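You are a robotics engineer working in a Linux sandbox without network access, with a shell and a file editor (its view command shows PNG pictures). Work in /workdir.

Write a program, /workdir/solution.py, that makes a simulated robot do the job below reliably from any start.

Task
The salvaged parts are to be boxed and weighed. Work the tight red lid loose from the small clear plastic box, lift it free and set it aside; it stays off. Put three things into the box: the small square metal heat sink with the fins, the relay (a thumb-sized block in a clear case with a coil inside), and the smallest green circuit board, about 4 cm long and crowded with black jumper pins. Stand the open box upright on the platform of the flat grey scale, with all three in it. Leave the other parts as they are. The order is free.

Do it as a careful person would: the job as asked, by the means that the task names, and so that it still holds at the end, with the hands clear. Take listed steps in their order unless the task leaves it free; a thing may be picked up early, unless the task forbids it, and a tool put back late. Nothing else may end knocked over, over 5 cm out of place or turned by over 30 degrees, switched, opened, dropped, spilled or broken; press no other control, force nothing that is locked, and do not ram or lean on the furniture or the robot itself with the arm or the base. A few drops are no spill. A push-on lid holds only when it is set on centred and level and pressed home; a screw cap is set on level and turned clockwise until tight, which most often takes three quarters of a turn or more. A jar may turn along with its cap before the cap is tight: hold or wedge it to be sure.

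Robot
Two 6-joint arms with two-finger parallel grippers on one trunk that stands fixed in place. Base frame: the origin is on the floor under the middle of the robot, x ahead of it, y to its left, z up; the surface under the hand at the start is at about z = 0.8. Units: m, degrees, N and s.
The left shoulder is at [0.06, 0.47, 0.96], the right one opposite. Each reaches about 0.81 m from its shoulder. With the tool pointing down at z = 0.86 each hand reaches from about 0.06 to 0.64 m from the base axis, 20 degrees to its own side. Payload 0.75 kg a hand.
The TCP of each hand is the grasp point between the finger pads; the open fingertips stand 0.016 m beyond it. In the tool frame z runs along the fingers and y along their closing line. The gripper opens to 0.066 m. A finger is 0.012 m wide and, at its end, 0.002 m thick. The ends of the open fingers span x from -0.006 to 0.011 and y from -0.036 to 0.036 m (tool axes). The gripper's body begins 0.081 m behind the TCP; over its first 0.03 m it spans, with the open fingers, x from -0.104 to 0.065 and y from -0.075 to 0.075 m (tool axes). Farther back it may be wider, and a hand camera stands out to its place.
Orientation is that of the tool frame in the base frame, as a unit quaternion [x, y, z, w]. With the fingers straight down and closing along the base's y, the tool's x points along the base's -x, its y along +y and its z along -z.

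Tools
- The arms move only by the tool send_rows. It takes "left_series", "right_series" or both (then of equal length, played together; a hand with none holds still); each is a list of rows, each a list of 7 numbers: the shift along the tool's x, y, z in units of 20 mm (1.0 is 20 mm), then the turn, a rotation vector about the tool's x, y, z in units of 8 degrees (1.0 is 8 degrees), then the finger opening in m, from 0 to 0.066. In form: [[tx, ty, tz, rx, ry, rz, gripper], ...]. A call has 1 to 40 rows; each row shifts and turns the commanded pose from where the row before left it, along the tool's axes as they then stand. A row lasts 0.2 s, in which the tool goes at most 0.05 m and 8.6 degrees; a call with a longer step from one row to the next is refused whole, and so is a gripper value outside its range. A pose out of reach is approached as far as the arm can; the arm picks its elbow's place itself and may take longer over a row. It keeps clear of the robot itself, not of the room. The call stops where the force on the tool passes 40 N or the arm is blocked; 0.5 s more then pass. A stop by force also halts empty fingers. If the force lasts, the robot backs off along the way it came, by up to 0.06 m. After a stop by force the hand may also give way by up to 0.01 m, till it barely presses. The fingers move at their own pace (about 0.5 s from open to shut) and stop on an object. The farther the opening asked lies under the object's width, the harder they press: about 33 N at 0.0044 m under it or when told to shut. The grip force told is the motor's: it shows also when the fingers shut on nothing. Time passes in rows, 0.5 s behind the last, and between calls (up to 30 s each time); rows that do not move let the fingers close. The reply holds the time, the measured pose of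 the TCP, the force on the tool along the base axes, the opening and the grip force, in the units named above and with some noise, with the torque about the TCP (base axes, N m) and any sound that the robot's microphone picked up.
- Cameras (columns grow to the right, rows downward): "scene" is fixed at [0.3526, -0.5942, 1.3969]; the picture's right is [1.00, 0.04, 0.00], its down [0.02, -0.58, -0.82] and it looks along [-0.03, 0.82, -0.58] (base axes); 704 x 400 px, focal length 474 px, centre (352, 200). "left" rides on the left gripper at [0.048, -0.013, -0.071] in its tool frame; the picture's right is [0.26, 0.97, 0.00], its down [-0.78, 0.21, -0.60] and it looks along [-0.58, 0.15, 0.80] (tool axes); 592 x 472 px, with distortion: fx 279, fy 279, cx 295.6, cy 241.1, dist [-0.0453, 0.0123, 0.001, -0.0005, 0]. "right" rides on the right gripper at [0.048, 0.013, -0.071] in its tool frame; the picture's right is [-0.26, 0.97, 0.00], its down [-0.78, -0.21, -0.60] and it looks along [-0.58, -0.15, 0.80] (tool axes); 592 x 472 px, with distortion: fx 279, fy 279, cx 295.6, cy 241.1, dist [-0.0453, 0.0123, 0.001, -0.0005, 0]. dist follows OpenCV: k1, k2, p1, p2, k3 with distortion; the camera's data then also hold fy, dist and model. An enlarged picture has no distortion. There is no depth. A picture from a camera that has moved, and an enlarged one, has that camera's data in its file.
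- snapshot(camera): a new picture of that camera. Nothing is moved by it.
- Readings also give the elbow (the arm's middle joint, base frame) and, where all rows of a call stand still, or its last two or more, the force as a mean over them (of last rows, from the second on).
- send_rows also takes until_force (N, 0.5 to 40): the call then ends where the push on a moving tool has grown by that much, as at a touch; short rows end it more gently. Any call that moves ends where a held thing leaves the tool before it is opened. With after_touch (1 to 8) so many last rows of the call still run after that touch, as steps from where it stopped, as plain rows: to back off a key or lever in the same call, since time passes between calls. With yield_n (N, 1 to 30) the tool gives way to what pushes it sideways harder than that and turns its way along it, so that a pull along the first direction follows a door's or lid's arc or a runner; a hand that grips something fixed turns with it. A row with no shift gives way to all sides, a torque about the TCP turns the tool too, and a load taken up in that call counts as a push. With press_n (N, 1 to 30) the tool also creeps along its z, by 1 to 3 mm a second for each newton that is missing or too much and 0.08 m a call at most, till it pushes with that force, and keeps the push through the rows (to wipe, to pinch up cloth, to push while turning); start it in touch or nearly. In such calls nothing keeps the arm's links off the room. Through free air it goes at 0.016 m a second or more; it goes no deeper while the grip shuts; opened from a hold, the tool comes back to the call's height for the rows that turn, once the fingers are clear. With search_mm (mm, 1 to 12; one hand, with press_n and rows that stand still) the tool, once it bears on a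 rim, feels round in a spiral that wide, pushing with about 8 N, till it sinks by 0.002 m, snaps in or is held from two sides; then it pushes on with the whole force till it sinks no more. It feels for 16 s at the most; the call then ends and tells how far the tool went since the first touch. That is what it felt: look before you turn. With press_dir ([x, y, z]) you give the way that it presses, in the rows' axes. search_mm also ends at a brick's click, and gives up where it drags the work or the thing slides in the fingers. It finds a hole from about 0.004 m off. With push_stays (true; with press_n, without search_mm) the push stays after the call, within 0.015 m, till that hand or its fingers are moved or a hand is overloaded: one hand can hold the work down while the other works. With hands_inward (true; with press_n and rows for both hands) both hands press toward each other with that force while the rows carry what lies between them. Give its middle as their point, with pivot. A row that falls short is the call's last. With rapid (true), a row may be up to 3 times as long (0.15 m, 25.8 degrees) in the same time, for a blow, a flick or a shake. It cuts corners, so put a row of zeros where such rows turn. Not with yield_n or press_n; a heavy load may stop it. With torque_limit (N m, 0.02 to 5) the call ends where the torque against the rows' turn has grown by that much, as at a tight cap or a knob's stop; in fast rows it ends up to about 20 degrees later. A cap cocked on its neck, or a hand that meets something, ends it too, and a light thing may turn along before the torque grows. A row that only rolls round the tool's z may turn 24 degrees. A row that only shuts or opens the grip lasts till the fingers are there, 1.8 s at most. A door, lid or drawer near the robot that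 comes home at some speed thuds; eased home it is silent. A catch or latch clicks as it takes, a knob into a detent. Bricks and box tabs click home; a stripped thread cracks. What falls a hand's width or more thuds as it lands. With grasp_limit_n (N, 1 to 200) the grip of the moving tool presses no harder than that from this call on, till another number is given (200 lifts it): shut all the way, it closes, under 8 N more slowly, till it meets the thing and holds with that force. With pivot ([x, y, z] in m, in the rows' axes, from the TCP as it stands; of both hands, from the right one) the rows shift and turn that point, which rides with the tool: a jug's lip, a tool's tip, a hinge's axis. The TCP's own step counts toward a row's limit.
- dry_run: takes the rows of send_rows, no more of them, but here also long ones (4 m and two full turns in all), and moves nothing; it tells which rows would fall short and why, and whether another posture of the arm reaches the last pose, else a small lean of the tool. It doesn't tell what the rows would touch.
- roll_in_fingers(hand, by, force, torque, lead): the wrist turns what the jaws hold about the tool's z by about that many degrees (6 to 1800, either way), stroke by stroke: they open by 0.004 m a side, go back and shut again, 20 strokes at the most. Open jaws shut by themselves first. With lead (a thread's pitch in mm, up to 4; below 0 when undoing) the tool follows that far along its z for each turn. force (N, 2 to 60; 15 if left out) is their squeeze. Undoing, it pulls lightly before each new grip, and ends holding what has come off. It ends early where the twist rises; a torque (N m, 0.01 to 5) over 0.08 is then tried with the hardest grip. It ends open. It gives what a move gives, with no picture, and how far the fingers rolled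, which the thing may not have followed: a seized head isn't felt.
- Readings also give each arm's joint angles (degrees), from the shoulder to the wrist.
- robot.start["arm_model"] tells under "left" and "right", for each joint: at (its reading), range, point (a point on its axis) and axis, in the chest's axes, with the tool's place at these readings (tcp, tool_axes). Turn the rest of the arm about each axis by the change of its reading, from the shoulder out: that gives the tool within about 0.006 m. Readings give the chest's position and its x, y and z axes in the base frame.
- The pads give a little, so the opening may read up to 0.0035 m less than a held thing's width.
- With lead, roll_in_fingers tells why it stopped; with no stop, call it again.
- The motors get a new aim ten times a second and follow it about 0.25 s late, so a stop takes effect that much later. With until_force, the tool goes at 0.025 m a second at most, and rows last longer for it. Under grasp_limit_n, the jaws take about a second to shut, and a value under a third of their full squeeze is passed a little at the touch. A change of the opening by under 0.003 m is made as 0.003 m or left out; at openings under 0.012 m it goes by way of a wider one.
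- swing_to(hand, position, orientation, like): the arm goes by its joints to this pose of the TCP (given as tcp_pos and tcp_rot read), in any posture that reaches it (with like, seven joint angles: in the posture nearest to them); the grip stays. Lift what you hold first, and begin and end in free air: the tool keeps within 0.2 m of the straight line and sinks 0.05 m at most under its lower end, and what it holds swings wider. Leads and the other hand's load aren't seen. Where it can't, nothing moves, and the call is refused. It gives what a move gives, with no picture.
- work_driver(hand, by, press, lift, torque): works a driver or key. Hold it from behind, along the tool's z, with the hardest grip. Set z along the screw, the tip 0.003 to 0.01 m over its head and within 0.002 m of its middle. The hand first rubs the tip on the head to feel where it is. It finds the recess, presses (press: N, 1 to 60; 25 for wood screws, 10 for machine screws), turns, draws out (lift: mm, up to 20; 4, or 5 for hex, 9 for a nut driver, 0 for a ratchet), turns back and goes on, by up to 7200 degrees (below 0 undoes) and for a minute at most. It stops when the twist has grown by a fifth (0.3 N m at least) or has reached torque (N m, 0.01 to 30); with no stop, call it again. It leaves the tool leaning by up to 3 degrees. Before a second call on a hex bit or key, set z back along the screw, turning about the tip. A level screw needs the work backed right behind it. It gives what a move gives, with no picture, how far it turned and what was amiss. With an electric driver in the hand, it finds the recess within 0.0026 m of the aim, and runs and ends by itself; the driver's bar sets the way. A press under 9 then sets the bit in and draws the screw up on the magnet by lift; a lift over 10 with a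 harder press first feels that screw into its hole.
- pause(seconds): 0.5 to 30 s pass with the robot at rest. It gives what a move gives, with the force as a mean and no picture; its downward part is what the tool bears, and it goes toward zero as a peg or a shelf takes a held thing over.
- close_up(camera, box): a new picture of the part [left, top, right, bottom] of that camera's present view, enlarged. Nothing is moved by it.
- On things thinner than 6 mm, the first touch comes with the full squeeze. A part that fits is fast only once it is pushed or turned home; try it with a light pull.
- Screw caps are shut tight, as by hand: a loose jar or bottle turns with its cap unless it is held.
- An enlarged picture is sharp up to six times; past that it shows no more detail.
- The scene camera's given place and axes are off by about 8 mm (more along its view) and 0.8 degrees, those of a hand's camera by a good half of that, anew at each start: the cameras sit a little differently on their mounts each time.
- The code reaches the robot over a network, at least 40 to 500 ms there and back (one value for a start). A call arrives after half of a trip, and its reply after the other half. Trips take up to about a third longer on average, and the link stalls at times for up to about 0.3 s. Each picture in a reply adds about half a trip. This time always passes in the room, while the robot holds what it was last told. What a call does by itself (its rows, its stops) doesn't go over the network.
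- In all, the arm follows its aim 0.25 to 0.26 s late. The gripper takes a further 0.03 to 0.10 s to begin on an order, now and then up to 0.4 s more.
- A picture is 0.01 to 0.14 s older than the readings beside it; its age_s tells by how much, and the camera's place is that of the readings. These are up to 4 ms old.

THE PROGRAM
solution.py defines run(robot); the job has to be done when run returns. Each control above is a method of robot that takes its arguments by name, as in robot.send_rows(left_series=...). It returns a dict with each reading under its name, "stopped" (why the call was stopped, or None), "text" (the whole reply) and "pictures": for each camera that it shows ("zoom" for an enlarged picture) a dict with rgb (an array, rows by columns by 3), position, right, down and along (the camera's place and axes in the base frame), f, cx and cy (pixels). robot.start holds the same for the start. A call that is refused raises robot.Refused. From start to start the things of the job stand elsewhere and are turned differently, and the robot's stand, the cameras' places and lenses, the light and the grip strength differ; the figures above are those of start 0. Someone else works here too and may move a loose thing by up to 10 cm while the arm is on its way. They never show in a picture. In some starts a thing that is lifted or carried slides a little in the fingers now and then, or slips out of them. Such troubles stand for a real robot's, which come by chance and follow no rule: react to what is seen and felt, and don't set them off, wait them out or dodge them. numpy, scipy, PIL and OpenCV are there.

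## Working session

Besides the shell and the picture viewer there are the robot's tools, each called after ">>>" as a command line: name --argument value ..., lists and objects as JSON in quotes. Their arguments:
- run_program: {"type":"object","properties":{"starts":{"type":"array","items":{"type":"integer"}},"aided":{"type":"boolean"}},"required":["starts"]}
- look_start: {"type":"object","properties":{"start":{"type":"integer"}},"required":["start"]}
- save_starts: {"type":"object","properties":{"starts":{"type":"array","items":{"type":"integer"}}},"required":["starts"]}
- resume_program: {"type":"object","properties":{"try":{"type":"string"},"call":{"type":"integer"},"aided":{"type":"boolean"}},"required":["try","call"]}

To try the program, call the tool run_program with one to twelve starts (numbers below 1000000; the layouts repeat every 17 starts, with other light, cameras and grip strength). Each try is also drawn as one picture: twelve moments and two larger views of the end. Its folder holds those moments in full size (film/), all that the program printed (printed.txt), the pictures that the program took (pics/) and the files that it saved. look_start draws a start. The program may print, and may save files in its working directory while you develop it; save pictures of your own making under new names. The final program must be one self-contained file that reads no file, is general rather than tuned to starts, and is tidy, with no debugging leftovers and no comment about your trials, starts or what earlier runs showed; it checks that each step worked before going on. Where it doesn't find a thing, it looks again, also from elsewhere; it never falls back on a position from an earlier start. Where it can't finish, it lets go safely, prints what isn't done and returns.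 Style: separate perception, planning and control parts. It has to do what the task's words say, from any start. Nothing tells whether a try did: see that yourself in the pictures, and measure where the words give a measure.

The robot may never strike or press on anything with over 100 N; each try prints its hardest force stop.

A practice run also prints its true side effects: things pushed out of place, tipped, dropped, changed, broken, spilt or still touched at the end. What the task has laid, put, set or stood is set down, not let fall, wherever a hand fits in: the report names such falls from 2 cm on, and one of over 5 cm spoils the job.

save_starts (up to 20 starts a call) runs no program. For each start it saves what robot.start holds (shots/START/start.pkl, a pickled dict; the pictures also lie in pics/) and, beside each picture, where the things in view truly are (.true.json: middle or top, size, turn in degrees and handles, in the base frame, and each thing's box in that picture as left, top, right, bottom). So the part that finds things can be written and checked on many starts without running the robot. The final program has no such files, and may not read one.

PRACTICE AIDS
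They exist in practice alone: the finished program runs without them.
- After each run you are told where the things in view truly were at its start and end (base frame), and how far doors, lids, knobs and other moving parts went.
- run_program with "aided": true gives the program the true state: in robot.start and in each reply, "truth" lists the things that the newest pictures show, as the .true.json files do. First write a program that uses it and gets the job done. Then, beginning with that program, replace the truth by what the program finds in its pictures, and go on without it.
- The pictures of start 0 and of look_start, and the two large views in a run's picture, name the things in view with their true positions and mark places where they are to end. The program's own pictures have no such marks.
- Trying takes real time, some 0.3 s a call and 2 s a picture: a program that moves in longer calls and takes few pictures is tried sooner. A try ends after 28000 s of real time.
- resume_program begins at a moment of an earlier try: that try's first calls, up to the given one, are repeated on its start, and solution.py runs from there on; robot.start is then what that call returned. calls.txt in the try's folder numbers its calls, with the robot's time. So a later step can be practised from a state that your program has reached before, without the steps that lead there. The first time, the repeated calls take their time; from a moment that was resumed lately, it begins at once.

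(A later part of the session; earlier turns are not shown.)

```bash
cd /workdir && wc -l dev/src/*.py dev/spy.py dev/stub.py && cat dev/mk.sh && cat dev/src/a_geometry.py dev/src/b_camera.py
```

```text
  147 dev/src/a_geometry.py
  239 dev/src/b_camera.py
  107 dev/src/c_things.py
  161 dev/src/d_planning.py
  150 dev/src/e_control.py
  222 dev/src/f_job.py
   49 dev/spy.py
   34 dev/stub.py
 1109 total
#!/bin/bash
cd /workdir; cat dev/src/*.py "$@" > solution.py; python3 -c "import ast;ast.parse(open('solution.py').read())"
"""Open the parts box, fill it with three salvaged parts and stand it on the scale.

The file has five parts: geometry, perception, planning, control and the job itself.
Lengths are metres in the base frame; poses are 4x4 matrices.
"""
import itertools

import cv2
import numpy as np
from scipy.optimize import least_squares
from scipy.spatial.transform import Rotation

BENCH = 0.8
OPEN = 0.066
UP = np.array([0.0, 0.0, 1.0])


class Trouble(Exception):
    """A step did not work out."""


# ======================================================================================
# Geometry
# ======================================================================================

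def unit(v):
    return np.asarray(v, float) / np.linalg.norm(v)


def turn(vector):
    return cv2.Rodrigues(np.asarray(vector, float))[0]


def turn_vector(R):
    return Rotation.from_matrix(R).as_rotvec()


def about_z(degrees):
    return turn(UP * np.radians(degrees))


def pose(position, R=np.eye(3)):
    T = np.eye(4)
    T[:3, :3], T[:3, 3] = R, position
    return T


def inverse(T):
    return pose(-T[:3, :3].T @ T[:3, 3], T[:3, :3].T)


def apply(T, points):
    return np.asarray(points) @ T[:3, :3].T + T[:3, 3]


def shifted(T, shift):
    return pose(T[:3, 3] + shift, T[:3, :3])


def nudged(T, change):
    """T shifted by change[:3] and turned on the spot by the rotation vector change[3:]."""
    return pose(T[:3, 3] + change[:3], turn(change[3:]) @ T[:3, :3])


def difference(A, B):
    """The change for which nudged(A, change) is B."""
    return np.r_[B[:3, 3] - A[:3, 3], turn_vector(B[:3, :3] @ A[:3, :3].T)]


def between(A, B, shift, degrees):
    """Even steps from A (left out) to B, none longer than the given shift and turn."""
    change = difference(A, B)
    size = max(np.linalg.norm(change[:3]) / shift, np.degrees(np.linalg.norm(change[3:])) / degrees)
    count = max(1, int(np.ceil(size)))
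    return [nudged(A, change * (k + 1) / count) for k in range(count)]


def aim(heading, pitch, roll=0.0):
    """Tool axes for fingers that point along `heading`, `pitch` degrees below level.

    With no roll the fingers close level and the camera is on the lower side.
    """
    return about_z(heading) @ turn([0, np.radians(90 + pitch), 0]) @ about_z(roll)


def flat_pose(x, y, yaw, z=BENCH):
    return pose([x, y, z], about_z(yaw))


def yaw_of(T):
    return np.degrees(np.arctan2(T[1, 0], T[0, 0]))


def wrapped(angle, period=360.0):
    return (angle + period / 2) % period - period / 2


def cross(a, b):
    return a[..., [1, 2, 0]] * b[..., [2, 0, 1]] - a[..., [2, 0, 1]] * b[..., [1, 2, 0]]


class Chain:
    """Kinematics of one arm; joint angles are radians."""

    JOINTS = [0, 1, 3, 4, 5, 6]

    def __init__(self, model, chest):
        self.rest = np.radians(model["at"])[self.JOINTS]
        self.low, self.high = np.radians(model["range"])[self.JOINTS].T
        self.points = apply(chest, model["point"])[self.JOINTS]
        self.axes = [unit(chest[:3, :3] @ model["axis"][j]) for j in self.JOINTS]
        R = Rotation.from_matrix(np.transpose(model["tool_axes"])).as_matrix()
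        self.tool = chest @ pose(model["tcp"], R)

    def links(self, q):
        """The tool's pose, and a point on and the direction of each joint's axis."""
        R, shift, points, axes = np.eye(3), np.zeros(3), [], []
        for point, axis, angle in zip(self.points, self.axes, q - self.rest):
            points.append(R @ point + shift)
            axes.append(R @ axis)
            R = R @ turn(axis * angle)
            shift = points[-1] - R @ point
        return pose(shift, R) @ self.tool, np.array(points), np.array(axes)

    def forward(self, q):
        return self.links(q)[0]

    def solve(self, goal, q):
        """The joint angles near q that give this pose, or None if it is out of reach."""
        for _ in range(40):
            T, points, axes = self.links(q)
            error = difference(T, goal) * [1, 1, 1, 0.2, 0.2, 0.2]
            if np.linalg.norm(error) < 3e-5:
                return q
            J = np.c_[cross(axes, T[:3, 3] - points), 0.2 * axes].T
            step = np.linalg.solve(J.T @ J + 2e-5 * np.eye(6), J.T @ error)
            q = np.clip(q + step * min(1.0, 0.3 / np.abs(step).max()), self.low, self.high)
        return None

    def load(self, q):
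        """The moment of the arm's weight about each joint, in relative units."""
        T, points, axes = self.links(q)
        masses = [(0.6, points[2], 2), (0.6, points[4], 4), (1.0, T[:3, 3] - 0.11 * T[:3, 2], 6)]
        return sum(weight * (cross(place - points, -UP) * axes).sum(1) * (np.arange(6) < joints)
                   for weight, place, joints in masses)


# ======================================================================================
# Perception: cameras and self-calibration
# ======================================================================================

def camera_pose(picture):
    axes = np.column_stack([picture["right"], picture["down"], picture["along"]])
    return pose(picture["position"], Rotation.from_matrix(axes).as_matrix())


class View:
    """A picture with its camera model. Pixel (i, j) has its middle at (i + 0.5, j + 0.5)."""

    def __init__(self, picture):
        self.rgb = picture["rgb"]
        self.focal = picture["f"]
        self.centre = np.array([picture["cx"], picture["cy"]])
        self.distortion = picture.get("dist")
        self.pose = camera_pose(picture)
        self.hidden = np.zeros(self.rgb.shape[:2], bool)

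    def project(self, points, camera=None):
        local = apply(inverse(self.pose if camera is None else camera), np.atleast_2d(points))
        depth = np.maximum(local[:, 2], 1e-3)
        x, y = local[:, 0] / depth, local[:, 1] / depth
        if self.distortion is not None:
            k1, k2, p1, p2, k3 = self.distortion
            r2 = np.minimum(x * x + y * y, 3)
            gain = 1 + r2 * (k1 + r2 * (k2 + r2 * k3))
            x, y = (x * gain + 2 * p1 * x * y + p2 * (r2 + 2 * x * x),
                    y * gain + 2 * p2 * x * y + p1 * (r2 + 2 * y * y))
        return np.column_stack([x, y]) * self.focal + self.centre

    def on_level(self, pixels, z):
        """Where the rays through these pixels meet the level z."""
        flat = (np.atleast_2d(pixels) - self.centre) / self.focal
        if self.distortion is not None:
            flat = cv2.undistortPoints(flat[:, None], np.eye(3), np.array(self.distortion))[:, 0]
        return meet_level(self.pose, np.c_[flat, np.ones(len(flat))], z)


def meet_level(camera, rays, z):
    rays = rays @ camera[:3, :3].T
    return camera[:3, 3] + rays * ((z - camera[2, 3]) / rays[:, 2:])


class TopView:
    """A view redrawn as seen from straight above; true to scale on the level z.

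    Columns run along the base's x and rows along its y.
    """

    def __init__(self, view, middle, reach, z, cell):
        self.cell, self.z = cell, z
        self.corner = np.asarray(middle[:2]) - reach
        size = int(round(2 * reach / cell))
        points = self.place(np.mgrid[:size, :size][::-1].reshape(2, -1).T)
        pixels = (view.project(points) - 0.5).astype(np.float32).reshape(size, size, 2)
        self.rgb = cv2.remap(view.rgb.astype(np.float32), pixels, None, cv2.INTER_LINEAR)
        self.seen = cv2.remap(np.uint8(~view.hidden), pixels, None, cv2.INTER_NEAREST) > 0
        distance = np.linalg.norm(points - view.pose[:3, 3], axis=1)
        self.grain = (distance ** 2 / (view.pose[2, 3] - z) / view.focal).reshape(size, size)

    def place(self, cells):
        cells = np.atleast_2d(cells)
        return np.c_[self.corner + (cells + 0.5) * self.cell, np.full(len(cells), self.z)]

    def cells(self, points):
        return (np.atleast_2d(points)[:, :2] - self.corner) / self.cell - 0.5


def blur(image, sigma):
    return cv2.GaussianBlur(image.astype(np.float32), (0, 0), sigma)


def grown(mask, cells):
    """The mask widened by so many cells, or narrowed where that is below zero."""
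    disc = cv2.getStructuringElement(cv2.MORPH_ELLIPSE, (2 * abs(cells) + 1,) * 2)
    return (cv2.dilate if cells > 0 else cv2.erode)(np.uint8(mask), disc) > 0


# A finger's outline in the tool frame, measured from its pad: back along the camera's side,
# across the tip and back along the far side.
FINGER = np.array([[17.6, 22.7, -31.0], [8.2, 0.4, 17.3], [-1.6, 0.1, 16.4], [-22.5, 5.6, -41.0]]) / 1000


def finger_outline(opening, side):
    line = np.vstack([np.linspace(FINGER[0], FINGER[1], 6), np.linspace(FINGER[2], FINGER[3], 6)])
    return (line + [0, opening / 2, 0]) * [1, side, 1]


def finger_mask(view, mount, opening):
    """The part of a hand camera's picture that its own fingers cover."""
    mask = np.zeros(view.rgb.shape[:2], np.uint8)
    knuckle = np.array([[x, opening / 2 + y, z] for y in (0.003, 0.034) for x, z in
                        [(0.03, -0.036), (0.036, -0.046), (0.034, -0.06), (0, -0.06), (0, -0.03)]])
    for side in (-1, 1):
        line = view.project(finger_outline(opening, side), mount)
        near = line[5] + unit(line[3] - line[5]) * 6 * view.focal
        far = line[6] + unit(line[9] - line[6]) * 6 * view.focal
        cv2.fillPoly(mask, [np.int32([near, line[5], line[6], far, near + far - line[5]])], 1)
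        cv2.fillConvexPoly(mask, cv2.convexHull(np.int32(view.project(knuckle * [1, side, 1], mount))), 1)
    return grown(mask, 6)


def distance_to_line(points, line):
    start, run = line[:-1], np.diff(line, axis=0)
    share = np.clip(((points[:, None] - start) * run).sum(2) / (run * run).sum(1), 0, 1)
    return np.linalg.norm(points[:, None] - start - share[..., None] * run, axis=2).min(1)


def mount_from_fingers(view, mount):
    """The camera's pose on the hand, from the open fingers' outline against a light ground."""
    grey = blur(view.rgb.mean(2), 0.7)
    level = (np.median(grey[60:140, 200:400]) + np.percentile(grey[250:400], 20)) / 2
    dark = cv2.resize(grey, None, fx=4, fy=4, interpolation=cv2.INTER_CUBIC) < level
    contours = cv2.findContours(np.uint8(dark), cv2.RETR_EXTERNAL, cv2.CHAIN_APPROX_NONE)[0]
    edge = (np.vstack([c[::8, 0] for c in contours]) + 0.5) / 4
    edges = {}
    for side in (-1, 1):
        line = view.project(finger_outline(OPEN, side), mount)
        edges[side] = edge[(np.linalg.norm(edge - line[5], axis=1) < 110) & (distance_to_line(edge, line) < 40)]

    def misfit(change):
        camera = nudged(mount, change)
        return np.concatenate([distance_to_line(edges[side], view.project(finger_outline(OPEN, side), camera))
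                               for side in edges] + [change / 0.003])

    change = np.zeros(6)
    for scale in (10, 2, 0.7):
        change = least_squares(misfit, change, loss="cauchy", f_scale=scale, x_scale=0.003, max_nfev=25).x
    return nudged(mount, change) if (misfit(change)[:-6] < 1).sum() > 100 else None


def is_bench(rgb):
    """Where a picture shows the blue bench top."""
    smooth = blur(rgb, 3)
    return smooth[..., 2] - smooth[..., 0] > 0.06 * smooth[..., 2]


class BenchMarks:
    """Recognisable spots of the bench's pattern in one view."""

    def __init__(self, view, middle):
        top = TopView(view, middle, 0.32, BENCH, 0.001)
        usable = grown(top.seen & (top.grain < 0.0022) & is_bench(top.rgb), -3)
        grey = np.log(blur(top.rgb.mean(2), 0.7) + 8)
        detail = (grey - blur(grey * usable, 6) / (blur(usable, 6) + 1e-3)) * usable
        contrast = np.sqrt((detail ** 2).sum() / (usable.sum() + 1)) + 1e-6
        image = np.uint8(np.clip(128 + 45 * detail / contrast, 0, 255))
        sift = cv2.SIFT_create(contrastThreshold=0.02)
        found = {tuple(np.round(k.pt)): k for k in sift.detect(image, np.uint8(grown(usable, -3))) if k.size < 14}
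        best = sorted(found.values(), key=lambda k: -k.response)[:900]
        best, looks = sift.compute(image, [cv2.KeyPoint(*k.pt, k.size, 0, k.response, k.octave) for k in best])
        cells = np.array([k.pt for k in best]).reshape(-1, 2)
        self.looks = looks / np.linalg.norm(looks, axis=1)[:, None] if len(best) else np.zeros((0, 128))
        self.places = top.place(cells)
        self.rays = apply(inverse(view.pose), self.places)
        self.grain = np.maximum(top.grain[tuple(cells.astype(int).T[::-1])], 0.0008)

    def match(self, other):
        """Indices of the spots that both views show, here and there; None if too few."""
        if min(len(self.places), len(other.places)) < 15:
            return None
        apart = np.hypot(*(self.places[:, None, k] - other.places[None, :, k] for k in (0, 1)))
        alike = np.where(apart < 0.08, self.looks @ other.looks.T, 0)
        there = alike.argmax(1)
        here = np.flatnonzero((alike.argmax(0)[there] == np.arange(len(there))) & (alike.max(1) > 0.87))
        there = there[here]
        if len(here) < 15:
            return None
        agree = cv2.findHomography(self.places[here, :2] * 1000, other.places[there, :2] * 1000, cv2.RANSAC, 1.5)[1]
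        agree = agree[:, 0] > 0
        return (here[agree][:80], there[agree][:80]) if agree.sum() >= 15 else None


class HandModel:
    """Where a hand and its camera truly are, given the joint readings."""

    def __init__(self, chain, mount):
        self.chain = chain
        self.mount = mount
        self.offsets = np.zeros(6)

    def tool(self, q):
        return self.chain.forward(q + self.offsets)

    def camera(self, q):
        return self.tool(q) @ self.mount

    def camera_and_slopes(self, q):
        """The camera's pose, and how it shifts and turns with the offsets and the mount."""
        tool, points, axes = self.chain.links(q + self.offsets)
        camera = tool @ self.mount
        joints = np.c_[cross(axes, camera[:3, 3] - points), axes].T
        return camera, np.c_[joints, np.kron(np.eye(2), tool[:3, :3])]


def slopes_on_bench(camera, points):
    """How points seen on the bench move as the camera shifts and turns."""
    rays = points - camera[:3, 3]
    motion = np.stack([np.broadcast_to(e, rays.shape) for e in np.eye(3)] + [cross(e, rays) for e in np.eye(3)], 2)
    return motion[:, :2] - (rays[:, :2] / rays[:, 2:])[..., None] * motion[:, 2:]


def calibrate(models, shots, mount_spread=(0.0007, 0.003)):
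    """Fit joint offsets and camera mounts so that all views agree on the bench's pattern.

    A shot is (index of the model, joint readings, bench marks). Returns, for each model,
    how many of its shots agree well with others.
    """
    pairs = [(a, b, shots[a][2].match(shots[b][2])) for a, b in itertools.combinations(range(len(shots)), 2)]
    pairs = [(a, b, *match) for a, b, match in pairs if match]
    mounts = [model.mount for model in models]
    spread = np.tile(np.r_[np.radians([2, 2, 2, 4, 3, 3]), np.repeat(mount_spread, 3)], len(models))
    state = np.concatenate([np.r_[model.offsets, np.zeros(6)] for model in models])
    for scale in (30, 10, 5, 2, 1, 1, 1):
        normal, gradient = np.diag(spread ** -2.0), state / spread ** 2
        cameras = [models[index].camera_and_slopes(q) for index, q, _ in shots]
        support = np.zeros(len(shots))
        for a, b, here, there in pairs:
            ends = [meet_level(cameras[k][0], shots[k][2].rays[ids], BENCH) for k, ids in ((a, here), (b, there))]
            noise = np.hypot(shots[a][2].grain[here], shots[b][2].grain[there])
            error = (ends[0] - ends[1])[:, :2] / noise[:, None]
            slopes = np.zeros((len(error), 2, len(state)))
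            for k, sign in ((a, 1), (b, -1)):
                first = 12 * shots[k][0]
                slopes[..., first:first + 12] += sign * slopes_on_bench(cameras[k][0], sum(ends) / 2) @ cameras[k][1]
            weight = 1 / np.sqrt(1 + (error ** 2).sum(1) / scale ** 2)
            J = (slopes * (weight / noise)[:, None, None]).reshape(-1, len(state))
            normal += J.T @ J
            gradient += J.T @ (error * weight[:, None]).ravel()
            support[[a, b]] += (np.linalg.norm(error, axis=1) < 1).sum()
        state = state - np.linalg.solve(normal, gradient)
        for model, mount, values in zip(models, mounts, state.reshape(-1, 12)):
            model.offsets, model.mount = values[:6], nudged(mount, values[6:])
    return [sum(shot[0] == index and count >= 60 for shot, count in zip(shots, support))
            for index in range(len(models))]
```

```bash
cd /workdir && cat dev/src/c_things.py dev/src/d_planning.py
```

```text
# ======================================================================================
# Perception: the things of the job
# ======================================================================================

def rounded_outline(half_x, half_y, radius, z, steps=6):
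    angles = np.concatenate([np.linspace(0, np.pi / 2, steps + 1) + k * np.pi / 2 for k in range(4)])
    corners = np.repeat([[1, 1], [-1, 1], [-1, -1], [1, -1]], steps + 1, 0) * [half_x - radius, half_y - radius]
    return np.c_[corners + radius * np.c_[np.cos(angles), np.sin(angles)], np.full(len(angles), z)]


def block(xs, ys, zs):
    return np.array(list(itertools.product(xs, ys, zs)), float)


# Shapes are lists of convex pieces in a frame on the bench under the thing's middle.
# The box and its lid are long along y; the lid has a flap at either end.
LID = [np.vstack([rounded_outline(0.045 - inset, 0.065 - inset, 0.0294 - inset, z) for inset, z in
                  [(0, 0.043), (0, 0.0576), (0.0009, 0.0593), (0.0029, 0.06)]])]
LID += [block((-0.025, 0.025), (end * 0.0631, end * 0.0651), (0.0335, 0.0545)) for end in (-1, 1)]


def outside_by(points, corners):
    """How far each point lies outside the convex hull of the corners; below zero inside."""
    hull = corners[cv2.convexHull(np.float32(corners), returnPoints=False)[:, 0]]
    run = np.roll(hull, -1, 0) - hull
    normals = np.c_[run[:, 1], -run[:, 0]] / (np.linalg.norm(run, axis=1)[:, None] + 1e-9)
    return ((points[:, None] - hull) * normals).sum(2).max(1)


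def fit_outline(view, mask, shape, guess, lift=1e-5):
    """Shift and turn a shape till its silhouette matches the mask's edge.

    `lift` is how far its height may be in doubt. Returns its pose and the share of the edge that fits.
    """
    edge = np.vstack(cv2.findContours(np.uint8(mask), cv2.RETR_EXTERNAL, cv2.CHAIN_APPROX_NONE)[0])[:, 0]
    free = ~np.pad(view.hidden[2:-2, 2:-2], 2, constant_values=True)
    edge = edge[free[edge[:, 1], edge[:, 0]]] + 0.5
    edge = edge[::1 + len(edge) // 250]
    if len(edge) < 20:
        return guess, 0.0
    per_metre = view.focal / np.linalg.norm(guess[:3, 3] - view.pose[:3, 3])

    def placed(change):
        return nudged(guess, np.r_[change[:3], 0, 0, change[3] * 20])

    def misfit(change):
        gaps = np.min([outside_by(edge, view.project(apply(placed(change), piece))) for piece in shape], 0)
        return np.r_[(gaps + 0.45) / per_metre * 1000, change / [0.03, 0.03, lift, 0.03]]

    change = np.zeros(4)
    for scale in (8, 2, 0.6):
        change = least_squares(misfit, change, loss="cauchy", f_scale=scale, x_scale=0.003, max_nfev=20).x
    return placed(change), np.mean(abs(misfit(change)[:-4]) < 1.2 + 700 / per_metre)


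def blobs(mask, least):
    """The mask's connected regions of at least so many cells, largest first."""
    count, labels, stats, _ = cv2.connectedComponentsWithStats(np.uint8(mask))
    return [labels == k for k in sorted(range(1, count), key=lambda k: -stats[k, 4]) if stats[k, 4] >= least]


def footprint(view, mask, z):
    """The pose (long side along y) and the size of the rectangle round a region, taken to lie at z."""
    edge = np.vstack(cv2.findContours(np.uint8(mask), cv2.RETR_EXTERNAL, cv2.CHAIN_APPROX_NONE)[0])[:, 0] + 0.5
    middle, size, angle = cv2.minAreaRect(np.float32(view.on_level(edge, z)[:, :2]))
    return flat_pose(*middle, wrapped(angle + 90 * (size[0] > size[1]), 180)), np.sort(size)


def red_mask(rgb):
    red, green, blue = np.moveaxis(blur(rgb, 0.8), 2, 0)
    redness = red - green - np.maximum(1.5 * (green - blue), blue - green)
    core = grown(grown(redness > 0.2 * green + 4, -1), 1)
    return (redness > 0.42 * cv2.dilate(redness, np.ones((7, 7)))) & grown(core, 1) | grown(core, -2)


def find_lid(view, guess=None, lift=1e-5):
    """The pose of the box that the lid in this view sits on, or None."""
    for region in blobs(red_mask(view.rgb), 300)[:3]:
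        rough, size = footprint(view, region, BENCH + 0.053)
        if 0.04 < size[0] < 0.16 and 0.08 < size[1] < 0.2:
            starts = [rough, rough @ flat_pose(0, 0, 90, 0)] + ([] if guess is None else [guess])
            found, share = max((fit_outline(view, region, LID, start, lift) for start in starts), key=lambda f: f[1])
            if share > 0.75:
                return upright_half_turn(found)
    return None


def upright_half_turn(T):
    """The same pose of a thing that looks alike from both ends, with its yaw within 90 degrees of zero."""
    return flat_pose(T[0, 3], T[1, 3], wrapped(yaw_of(T), 180), T[2, 3])


class Thing:
    """Something to be found: its size (long along y), its finder and where it was last seen."""

    def __init__(self, name, size, finder, span):
        self.name, self.size, self.finder, self.span = name, np.array(size), finder, span
        self.pose = None

    def corners(self):
        x, y, z = self.size
        return block((-x / 2, x / 2), (-y / 2, y / 2), (0, z))

    def middle(self):
        return self.pose[:3, 3] + UP * self.size[2] / 2


# ======================================================================================
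# Planning
# ======================================================================================

def reach(model, goal, stretch=40.0):
    """The true joint angles for a tool pose if the arm holds it with ease, else None.

    Ease means a bent wrist and an elbow that is `stretch` degrees or more from its limit of reach.
    """
    chain = model.chain
    wrist = goal[:3, 3] - 0.2 * goal[:3, 2] - chain.points[1]
    if np.linalg.norm(wrist) > 0.605:
        return None
    waist = np.arctan2(wrist[1], wrist[0]) * chain.axes[0][2]
    q = np.r_[waist, np.radians([25, 75, 0, 60, 0])]
    for joint in (3, 5):
        trials = [np.r_[q[:joint], angle, q[joint + 1:]] for angle in np.radians([0, -70, 70, -140, 140])]
        column = 2 if joint == 3 else 1
        q = max(trials, key=lambda trial: chain.forward(trial)[:3, column] @ goal[:3, column])
    q = chain.solve(goal, q)
    if q is None:
        return None
    elbow, forearm, wrist_bend, roll = np.degrees(q[2:])
    return q if stretch <= elbow <= 145 and abs(forearm) < 120 and 20 < wrist_bend < 120 and abs(roll) < 165 else None


def looking_at(model, spot, height, axes):
    """The tool pose that puts the camera `height` over a spot, which shows above the fingertips."""
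    sight = unit(axes @ (model.mount[:3, 2] - 0.25 * model.mount[:3, 1]))
    camera = spot - sight * height / -sight[2] if sight[2] < -0.3 else spot + UP
    return pose(camera - axes @ model.mount[:3, 3], axes)


def survey_poses(model, middle, side, count):
    """Views of the bench around `middle` in postures that differ as much as they can."""
    options = []
    for along, height, heading, pitch, roll in itertools.product(
            (-0.03, 0.1) if side > 0 else (0.05, -0.1), (0.17, 0.25), (0, 45, 90), (60, 85), (-35, 35)):
        spot = np.r_[middle[:2] + [-0.06, along], BENCH]
        axes = aim(-side * heading, pitch, roll)
        goal = looking_at(model, spot, height, axes)
        q = reach(model, goal, 50)
        if q is not None and goal[2, 3] > BENCH + 0.11 and q[2] < np.radians(125):
            options.append((q, goal))
    chosen = options[:1]
    while len(chosen) < min(count, len(options)):
        chosen.append(max(options, key=lambda option: min(
            np.linalg.norm((option[0] - q) * [2, 2, 1.5, 1, 1, 0.6]) for q, _ in chosen)))
    return [goal for _, goal in sorted(chosen, key=lambda option: option[0][5])]


FINGERTIP = np.array([[-0.006, 0, 0.016], [0.011, 0, 0.016]])
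CLEAR = BENCH + 0.1


def at_height(T, z):
    return pose(np.r_[T[:2, 3], z], T[:3, :3])


def backed(T, distance):
    """The tool pose drawn back along its fingers."""
    return shifted(T, -distance * T[:3, 2])


def bearing(model, point):
    """The heading from the arm's shoulder to a point."""
    x, y = (point - model.chain.points[1])[:2]
    return np.degrees(np.arctan2(y, x))


def within_reach(model, *goals, stretch=38.0):
    """Whether the arm holds these poses with ease, and can rise from them to the travelling height."""
    return all(reach(model, goal, stretch) is not None
               and reach(model, at_height(goal, max(goal[2, 3], CLEAR)), 30) is not None for goal in goals)


def viewpoint(model, spot, height, swing=0.0):
    """A tool pose with a view of the spot, as steep as the arm's reach allows; None if there is none."""
    for pitch in (85, 75, 65, 55, 45):
        goal = looking_at(model, spot, height, aim(bearing(model, spot) + swing, pitch))
        if goal[2, 3] > CLEAR - 0.015 and reach(model, goal, 45) is not None:
            return goal
    return None


def part_grasps(model, part, crosswise):
    """Grasps of a lying part across its sides, as (cost, tool pose, width)."""
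    for quarter in range(0, 4, 1 if crosswise else 2):
        for skew, pitch in itertools.product((0, -10, 10), range(90, 37, -4)):
            heading = yaw_of(part.pose) + 90 * (quarter + 1) + skew
            axes = aim(heading, pitch)
            position = part.pose[:3, 3] - axes @ [0.003, 0, 0.008]
            position[2] = part.pose[2, 3] + 0.0025 - (FINGERTIP @ axes[2]).min()
            grasp, width = pose(position, axes), part.size[quarter % 2]
            off_line = abs(wrapped(heading - bearing(model, position)))
            if off_line < 120 and within_reach(model, grasp):
                yield 90 - pitch + 2.5 * abs(skew) + 0.15 * off_line + 1500 * width, grasp, width


def release_pose(model, box, part, in_hand, along, floor):
    """The tool pose that holds the part just over `floor` at `along` on the box's long axis.

    The fingers open along that axis, where there is room for them. None if out of reach.
    """
    spot = apply(box, [0, along, floor])
    lean = bearing(model, spot)
    heading = lean + wrapped(yaw_of(box) - lean, 180)
    for pitch in range(90, 63, -4):
        axes = aim(lean, pitch, lean - heading)
        corners = apply(pose([0, 0, 0], axes) @ in_hand, part.corners())
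        lowest = min(corners[:, 2].min(), (FINGERTIP @ axes[2]).min())
        goal = pose(spot - np.r_[corners.mean(0)[:2], lowest - 0.002], axes)
        if within_reach(model, goal):
            return goal
    return None


def end_pose(box, end, distance, height, pitch):
    """A tool pose at one end of the box (+1 or -1), with the fingers pointing at it."""
    return box @ pose([0, end * distance, height], aim(-90 * end, pitch))


def wall_grasps(box):
    """Pinches of a long wall of the open box from above, the steepest first."""
    for pitch, wall, end in itertools.product((70, 62, 55, 48, 43), (-1, 1), (-1, 1)):
        yield box @ pose([wall * 0.0385, 0, 0.046], aim(-90 * end, pitch))


def set_down_pose(model, held, grasp, spot):
    """The tool pose that stands a held thing on a spot, turned as little as the reach allows; or None."""
    for swing in sorted(range(-75, 76, 15), key=abs):
        goal = pose(spot, about_z(swing) @ held[:3, :3]) @ inverse(held) @ grasp
        if within_reach(model, goal, stretch=42):
            return goal
    return None


class FreeBench:
    """How far each place on the bench is from anything that is not bare bench top."""

    CELL = 0.004

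    def __init__(self, views, middle):
        self.tops = [TopView(view, middle, 0.6, BENCH, self.CELL) for view in views]
        bare = np.zeros_like(self.tops[0].seen)
        for view, top in zip(views, self.tops):
            pixels = np.float32(view.project(top.place(np.argwhere(np.ones_like(bare))[:, ::-1])))
            blue = cv2.remap(np.uint8(is_bench(view.rgb)), pixels.reshape(*bare.shape, 2), None, cv2.INTER_NEAREST)
            bare |= top.seen & (top.grain < 0.005) & (blue > 0)
        bare = grown(grown(bare, 1), -1)
        self.room = cv2.distanceTransform(np.pad(np.uint8(bare[1:-1, 1:-1]), 1), cv2.DIST_L2, 5) * self.CELL

    def at(self, point):
        column, row = np.clip(self.tops[0].cells(point)[0].round().astype(int), 0, len(self.room) - 1)
        return self.room[row, column]

    def spots(self, room):
        """Places on a coarse grid with at least this much room around them."""
        return self.tops[0].place(np.argwhere(self.room[::4, ::4] >= room)[:, ::-1] * 4)
```

```bash
cd /workdir && cat dev/src/e_control.py dev/src/f_job.py
```

```text
# ======================================================================================
# Control
# ======================================================================================

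class Link:
    """The robot, its newest readings and the sounds heard so far."""

    def __init__(self, robot):
        self.robot = robot
        self.readings = dict(robot.start)
        self.sounds = []

    def call(self, tool, **arguments):
        reply = getattr(self.robot, tool)(**arguments)
        self.readings.update(reply)
        self.sounds += [line for line in reply["text"].splitlines() if line.startswith("heard")]
        return reply


class Arm:
    """One arm, moved in true base coordinates with its sag and friction allowed for."""

    SAG = np.radians([0, -1.55, -0.8, -4.0, -3.0, 0])
    FRICTION = np.radians([0.12, 0.43, 0.45, 0.13, 0.2, 0.2])
    LOAD_FRICTION = np.radians([0, 0.8, 0, 0, 0, 0])
    CREEP = np.radians([0.06, 0.14, 0.17, 0.13, 0.16, 0.16])

    def __init__(self, link, name):
        self.link, self.name = link, name
        self.side = 1 if name == "left" else -1
        start = link.readings
        chest = pose(start["chest position"], Rotation.from_matrix(np.transpose(start["chest axes"])).as_matrix())
        self.chain = Chain(start["arm_model"][name], chest)
        self.model = HandModel(self.chain, inverse(self.chain.tool) @ camera_pose(start["pictures"][name]))
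        self.grip = OPEN
        self.sense = np.zeros(6)
        self.command = self.command_for(self.joints())

    def reading(self, what):
        return self.link.readings[f"{self.name}_{what}"]

    @property
    def width(self):
        return self.reading("gripper_width")

    @property
    def pose(self):
        return self.model.tool(self.joints())

    def joints(self):
        """The joint angles, as the mean of their own reading and that of the tool's pose."""
        read = np.radians(self.reading("joint angles"))[Chain.JOINTS]
        tool = pose(self.reading("tcp_pos"), Rotation.from_quat(self.reading("tcp_rot")).as_matrix())
        solved = self.chain.solve(tool, read)
        return read if solved is None else (read + solved) / 2

    def command_for(self, q):
        """The commanded pose under which the joints, turning as they last did, stop at q."""
        load = self.chain.load(q)
        return self.chain.forward(q + self.SAG * load + self.sense * (self.FRICTION + self.LOAD_FRICTION * abs(load)))

    def look(self, around=None, span=None):
        """A picture from the hand's camera; with `around`, enlarged to about `span` metres there."""
        if around is None:
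            picture = self.link.call("snapshot", camera=self.name)["pictures"][self.name]
            return self.placed(picture)
        whole = View(self.link.robot.start["pictures"][self.name])
        whole.pose = self.model.camera(self.joints())
        size = np.array(whole.rgb.shape[1::-1])
        half = size / size[1] * whole.focal * span / 2 / np.linalg.norm(around - whole.pose[:3, 3])
        half = np.clip(half, size / 12, size / 2)
        middle = np.clip(whole.project(around)[0], half, size - half)
        box = [int(v) for v in np.r_[middle - half, middle + half]]
        return self.placed(self.link.call("close_up", camera=self.name, box=box)["pictures"]["zoom"])

    def placed(self, picture):
        """The picture as a view with the camera's true pose and the fingers masked."""
        view = View(picture)
        view.pose = self.model.camera(self.joints())
        view.hidden = finger_mask(view, self.model.mount, self.width)
        return view

    def send(self, commands, **options):
        """Play commanded poses as rows. Returns why the robot stopped, or None."""
        steps = [step for A, B in zip([self.command] + commands, commands) for step in between(A, B, 0.045, 8.3)]
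        for first in range(0, len(steps), 40):
            rows = []
            for step in steps[first:first + 40]:
                change = inverse(self.command) @ step
                rows.append([*change[:3, 3] / 0.02, *np.degrees(turn_vector(change[:3, :3])) / 8, self.grip])
                self.command = step
            stopped = self.link.call("send_rows", **{self.name + "_series": np.array(rows).tolist()}, **options)["stopped"]
            if stopped:
                self.command = self.command_for(self.joints())
                return stopped
        return None

    def follow(self, path, free=True, **options):
        """Take the tool along true poses. In free air the command is then tied to the readings anew."""
        q = turning_point = self.joints()
        commands = []
        for goal in path:
            q = self.chain.solve(goal, q + self.model.offsets)
            if q is None:
                raise Trouble(f"the {self.name} arm cannot reach {goal[:3, 3].round(3)}")
            q = q - self.model.offsets
            moved = ((q - turning_point) * self.sense > 0) | (abs(q - turning_point) > np.radians(0.1))
            self.sense = np.where(moved, np.sign(q - turning_point), self.sense)
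            turning_point = np.where(moved, q, turning_point)
            commands.append(self.command_for(q - self.sense * self.CREEP * (len(path) < 3)))
        stopped = self.send(commands, **options)
        if free:
            self.command = self.command_for(self.joints())
        return stopped

    def move(self, goal, step=0.02, within=None, free=True):
        """Go straight to a pose, easing in and out; with `within`, correct till it is that near."""
        for _ in range(1 if within is None else 4):
            start = self.pose
            change = difference(start, goal)
            count = len(between(start, goal, step, 250 * step)) + 1
            stopped = self.follow([nudged(start, change * share) for share in eased(count)], free)
            if stopped or within is None or np.linalg.norm(difference(self.pose, goal)[:3]) < within:
                return stopped
        return None

    def travel(self, goal):
        """Go straight through free air, the hand turning the way that suits the joints."""
        end = reach(self.model, goal, 25)
        if end is None:
            raise Trouble(f"the {self.name} arm cannot reach {goal[:3, 3].round(3)}")
        for _ in range(3):
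            start, q = self.pose, self.joints() + self.model.offsets
            count = int(max(np.linalg.norm(difference(start, goal)[:3]) / 0.03, np.degrees(abs(end - q)).max() / 6)) + 2
            path = [pose(start[:3, 3] + (goal - start)[:3, 3] * share, self.chain.forward(q + (end - q) * share)[:3, :3])
                    for share in eased(count)]
            if not self.follow(path):
                return
        raise Trouble(f"the {self.name} arm is blocked")

    def fingers(self, opening, rows=3, **options):
        self.grip = opening
        return self.send([self.command] * rows, **options)


def eased(count):
    shares = np.arange(1, count + 1) / count
    return shares - 0.12 * np.sin(2 * np.pi * shares)


# ======================================================================================
# The job
# ======================================================================================

class Job:
    def __init__(self, robot):
        self.link = Link(robot)
        self.arms = self.left, self.right = Arm(self.link, "left"), Arm(self.link, "right")
        self.lid = Thing("lid", (0.09, 0.13, 0.06), find_lid, None)
        self.box = Thing("box", (0.082, 0.122, 0.053), find_box, 0.2)
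        self.scale = Thing("scale", (0.17, 0.22, 0.018), find_scale, None)
        self.heat_sink = Thing("heat sink", (0.04, 0.04, 0.014), find_heat_sink, 0.14)
        self.relay = Thing("relay", (0.026, 0.036, 0.021), find_relay, 0.14)
        self.board = Thing("circuit board", (0.027, 0.039, 0.019), find_board, 0.14)
        self.bench_views = []

    # ---- getting about -----------------------------------------------------------------

    def rise(self, arm):
        if arm.pose[2, 3] < CLEAR - 0.008:
            arm.move(at_height(arm.pose, CLEAR))

    def park(self, arm):
        goal = pose([0.33, arm.side * 0.42, 1.08], aim(0, 90))
        if np.linalg.norm(arm.pose[:3, 3] - goal[:3, 3]) > 0.03:
            self.rise(arm)
            arm.travel(goal)

    def bring(self, arm, goal, alone=True):
        """Take a hand to a pose by way of the travelling height, the other arm making room."""
        if alone:
            self.park(self.right if arm is self.left else self.left)
        self.rise(arm)
        arm.travel(at_height(goal, max(goal[2, 3], CLEAR)))
        if goal[2, 3] < CLEAR:
            arm.move(goal)

    # ---- looking -----------------------------------------------------------------------

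    def calibrate(self):
        """Learn where the cameras sit on the hands and how far the joint readings are off."""
        for arm in self.arms:
            arm.travel(pose([0.45, arm.side * 0.37, 1.39], aim(-arm.side * 14, 0)))
            mount = mount_from_fingers(arm.look(), arm.model.mount)
            if mount is not None:
                arm.model.mount = mount
        for arm in self.arms:
            self.park(arm)
        middle = self.lid.pose[:3, 3]
        shots, views = [], []
        for index, arm in enumerate(self.arms):
            for goal in survey_poses(arm.model, middle, arm.side, 8):
                self.bring(arm, goal)
                views.append(arm.look())
                shots.append((index, arm.joints(), BenchMarks(views[-1], middle + [0, arm.side * 0.05, 0])))
        if min(calibrate([arm.model for arm in self.arms], shots)) < 5:
            raise Trouble("the arms could not be calibrated")
        for view, (index, q, _) in zip(views, shots):
            view.pose = self.arms[index].model.camera(q)
        self.bench_views = views

    def glance(self, arm, thing):
        """Look for a thing from where the hand is. Returns how far it lies from where it was thought to be."""
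        view = arm.look(thing.middle(), thing.span) if thing.span else arm.look()
        found = thing.finder(view, thing.pose)
        if found is None:
            return np.inf
        moved = np.linalg.norm(found[:2, 3] - thing.pose[:2, 3])
        turned = abs(wrapped(yaw_of(found) - yaw_of(thing.pose), 90 if thing.size[0] == thing.size[1] else 180))
        thing.pose = found
        return moved + 0.0005 * turned

    def find(self, thing, first=None):
        """Look for a thing where it was last seen, then all round there."""
        last = thing.pose[:3, 3]
        arms = sorted(self.arms, key=lambda arm: (arm is not first, -arm.side * (last[1] + 0.05)))
        for offset, height in [((0, 0), 0.18), ((0, 0), 0.28), ((0, 0.1), 0.25), ((0, -0.1), 0.25)]:
            spot = last + [*offset, 0]
            for arm in arms:
                goal = viewpoint(arm.model, spot, height)
                if goal is None:
                    continue
                self.bring(arm, goal)
                found = thing.finder(arm.look(spot, height) if thing.span else arm.look(), thing.pose)
                if found is not None:
                    thing.pose = found
                    return
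        raise Trouble(f"the {thing.name} was not found")

    # ---- the lid -----------------------------------------------------------------------

    def lid_is_loose(self):
        sounds = " ".join(self.link.sounds)
        return sounds.rfind("pop") > sounds.rfind("snap")

    def loosen_lid(self):
        """Wedge the box between both hands, so that one hand's fingers ramp up under a flap."""
        left, right = self.arms
        self.find(self.lid, left)
        box = self.lid.pose
        left.grip, right.grip = OPEN, 0.036
        self.bring(left, end_pose(box, 1, 0.082, 0.022, 45))
        self.bring(right, end_pose(box, -1, 0.09, 0.022, 48), alone=False)
        left.move(end_pose(box, 1, 0.053, 0.022, 45), step=0.01)
        right.move(end_pose(box, -1, 0.06, 0.021, 48), step=0.01, free=False)
        for distance in np.arange(0.048, 0.022, -0.005):
            if self.lid_is_loose() or left.move(end_pose(box, 1, distance, 0.022, 45), free=False):
                break
        for arm, end, distance in ((right, -1, 0.095), (left, 1, 0.085)):
            arm.move(end_pose(box, end, distance, 0.024, 46), step=0.01)
            self.rise(arm)

    def take_lid_off(self):
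        arm, end = self.left, 1
        self.find(self.lid, arm)
        arm.grip = OPEN
        self.bring(arm, end_pose(self.lid.pose, end, 0.095, 0.055, 42))
        self.glance(arm, self.lid)
        arm.move(end_pose(self.lid.pose, end, 0.071, 0.048, 42), step=0.01, within=0.002)
        arm.fingers(0, 4)
        self.box.pose = self.lid.pose
        grasp, held = arm.pose, shifted(self.lid.pose, UP * 0.0355)
        arm.move(shifted(grasp, UP * 0.035), step=0.008)
        bench = FreeBench(self.bench_views, held[:3, 3])
        spots = [s for s in bench.spots(0.09) if np.linalg.norm(s[:2] - held[:2, 3]) > 0.19]
        for spot in sorted(spots, key=lambda s: np.linalg.norm(s - held[:3, 3])):
            goal = set_down_pose(arm.model, held, grasp, spot)
            if goal is not None and bench.at(apply(goal, [0.048, 0, -0.07])) > 0.025:
                break
        else:
            raise Trouble("there is no room for the lid")
        arm.move(at_height(goal, arm.pose[2, 3]))
        arm.move(at_height(goal, BENCH + 0.021), step=0.01, free=False)
        arm.fingers(OPEN)
        arm.move(shifted(arm.pose, UP * 0.01 - 0.025 * unit(goal[:3, 2] * [1, 1, 0])))
        self.lid.pose = goal @ inverse(grasp) @ held

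    # ---- the parts ---------------------------------------------------------------------

    def pick(self, part):
        """Take hold of a part and lift it. Returns the arm and the part's pose in its hand."""
        self.find(part)
        for _ in range(4):
            options = [(cost + 10 * (arm is self.right), arm, grasp, width) for arm in self.arms
                       for cost, grasp, width in part_grasps(arm.model, part, part is not self.relay)]
            if not options:
                raise Trouble(f"the {part.name} is out of reach")
            _, arm, grasp, width = min(options, key=lambda option: option[0])
            planned = part.pose
            arm.grip = OPEN
            self.bring(arm, shifted(backed(grasp, 0.04), UP * 0.025))
            off = self.glance(arm, part)
            if off < 0.008:
                break
            if off == np.inf:
                self.find(part, arm)
        grasp = shifted(grasp, (part.pose - planned)[:3, 3])
        arm.grip = width + 0.016
        arm.move(shifted(grasp, UP * 0.028))
        arm.move(grasp, step=0.008, within=0.002, free=False)
        arm.fingers(0, 4)
        in_hand = inverse(arm.pose) @ part.pose
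        in_hand[1, 3] = 0
        arm.move(at_height(arm.pose, CLEAR), step=0.012)
        return arm, in_hand

    def box_part(self, part, along, floor):
        arm, in_hand = self.pick(part)
        goal = release_pose(arm.model, self.box.pose, part, in_hand, along, floor)
        self.bring(arm, at_height(goal, CLEAR + 0.01))
        self.glance(arm, self.box)
        goal = release_pose(arm.model, self.box.pose, part, in_hand, along, floor)
        arm.move(at_height(goal, CLEAR - 0.015))
        arm.move(goal, step=0.008, free=False)
        arm.fingers(arm.width + 0.009)
        arm.move(at_height(goal, CLEAR + 0.01), step=0.012)
        arm.fingers(OPEN)
        self.find(self.box, arm)

    # ---- the scale ---------------------------------------------------------------------

    def weigh(self):
        self.find(self.scale, self.right)
        pan = apply(self.scale.pose, [0, 0.018, 0.018])
        for grasp, arm in itertools.product(wall_grasps(self.box.pose), self.arms):
            goal = within_reach(arm.model, grasp) and set_down_pose(arm.model, self.box.pose, grasp, pan)
            if goal is not False and goal is not None:
                break
        else:
            raise Trouble("no arm can carry the box to the scale")
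        arm.grip = OPEN
        self.bring(arm, at_height(grasp, CLEAR))
        self.glance(arm, self.box)
        arm.grip = 0.022
        arm.move(shifted(grasp, UP * 0.035))
        arm.move(grasp, step=0.008, within=0.002)
        arm.fingers(0, 4)
        arm.move(shifted(grasp, UP * 0.04), step=0.008)
        arm.move(at_height(goal, arm.pose[2, 3]), step=0.015)
        arm.look()
        arm.move(goal, step=0.005, free=False)
        arm.fingers(0.022)
        arm.move(shifted(goal, UP * 0.05), step=0.01)
        arm.grip = OPEN
        self.box.pose = goal @ inverse(grasp) @ self.box.pose
        self.find(self.box, arm)

    def work(self):
        self.calibrate()
        self.loosen_lid()
        self.take_lid_off()
        self.find(self.box, self.left)
        self.box_part(self.heat_sink, 0.0, 0.002)
        self.box_part(self.relay, 0.015, 0.016)
        self.box_part(self.board, -0.017, 0.016)
        self.weigh()
        for arm in self.arms:
            self.park(arm)


def run(robot):
    Job(robot).work()
```

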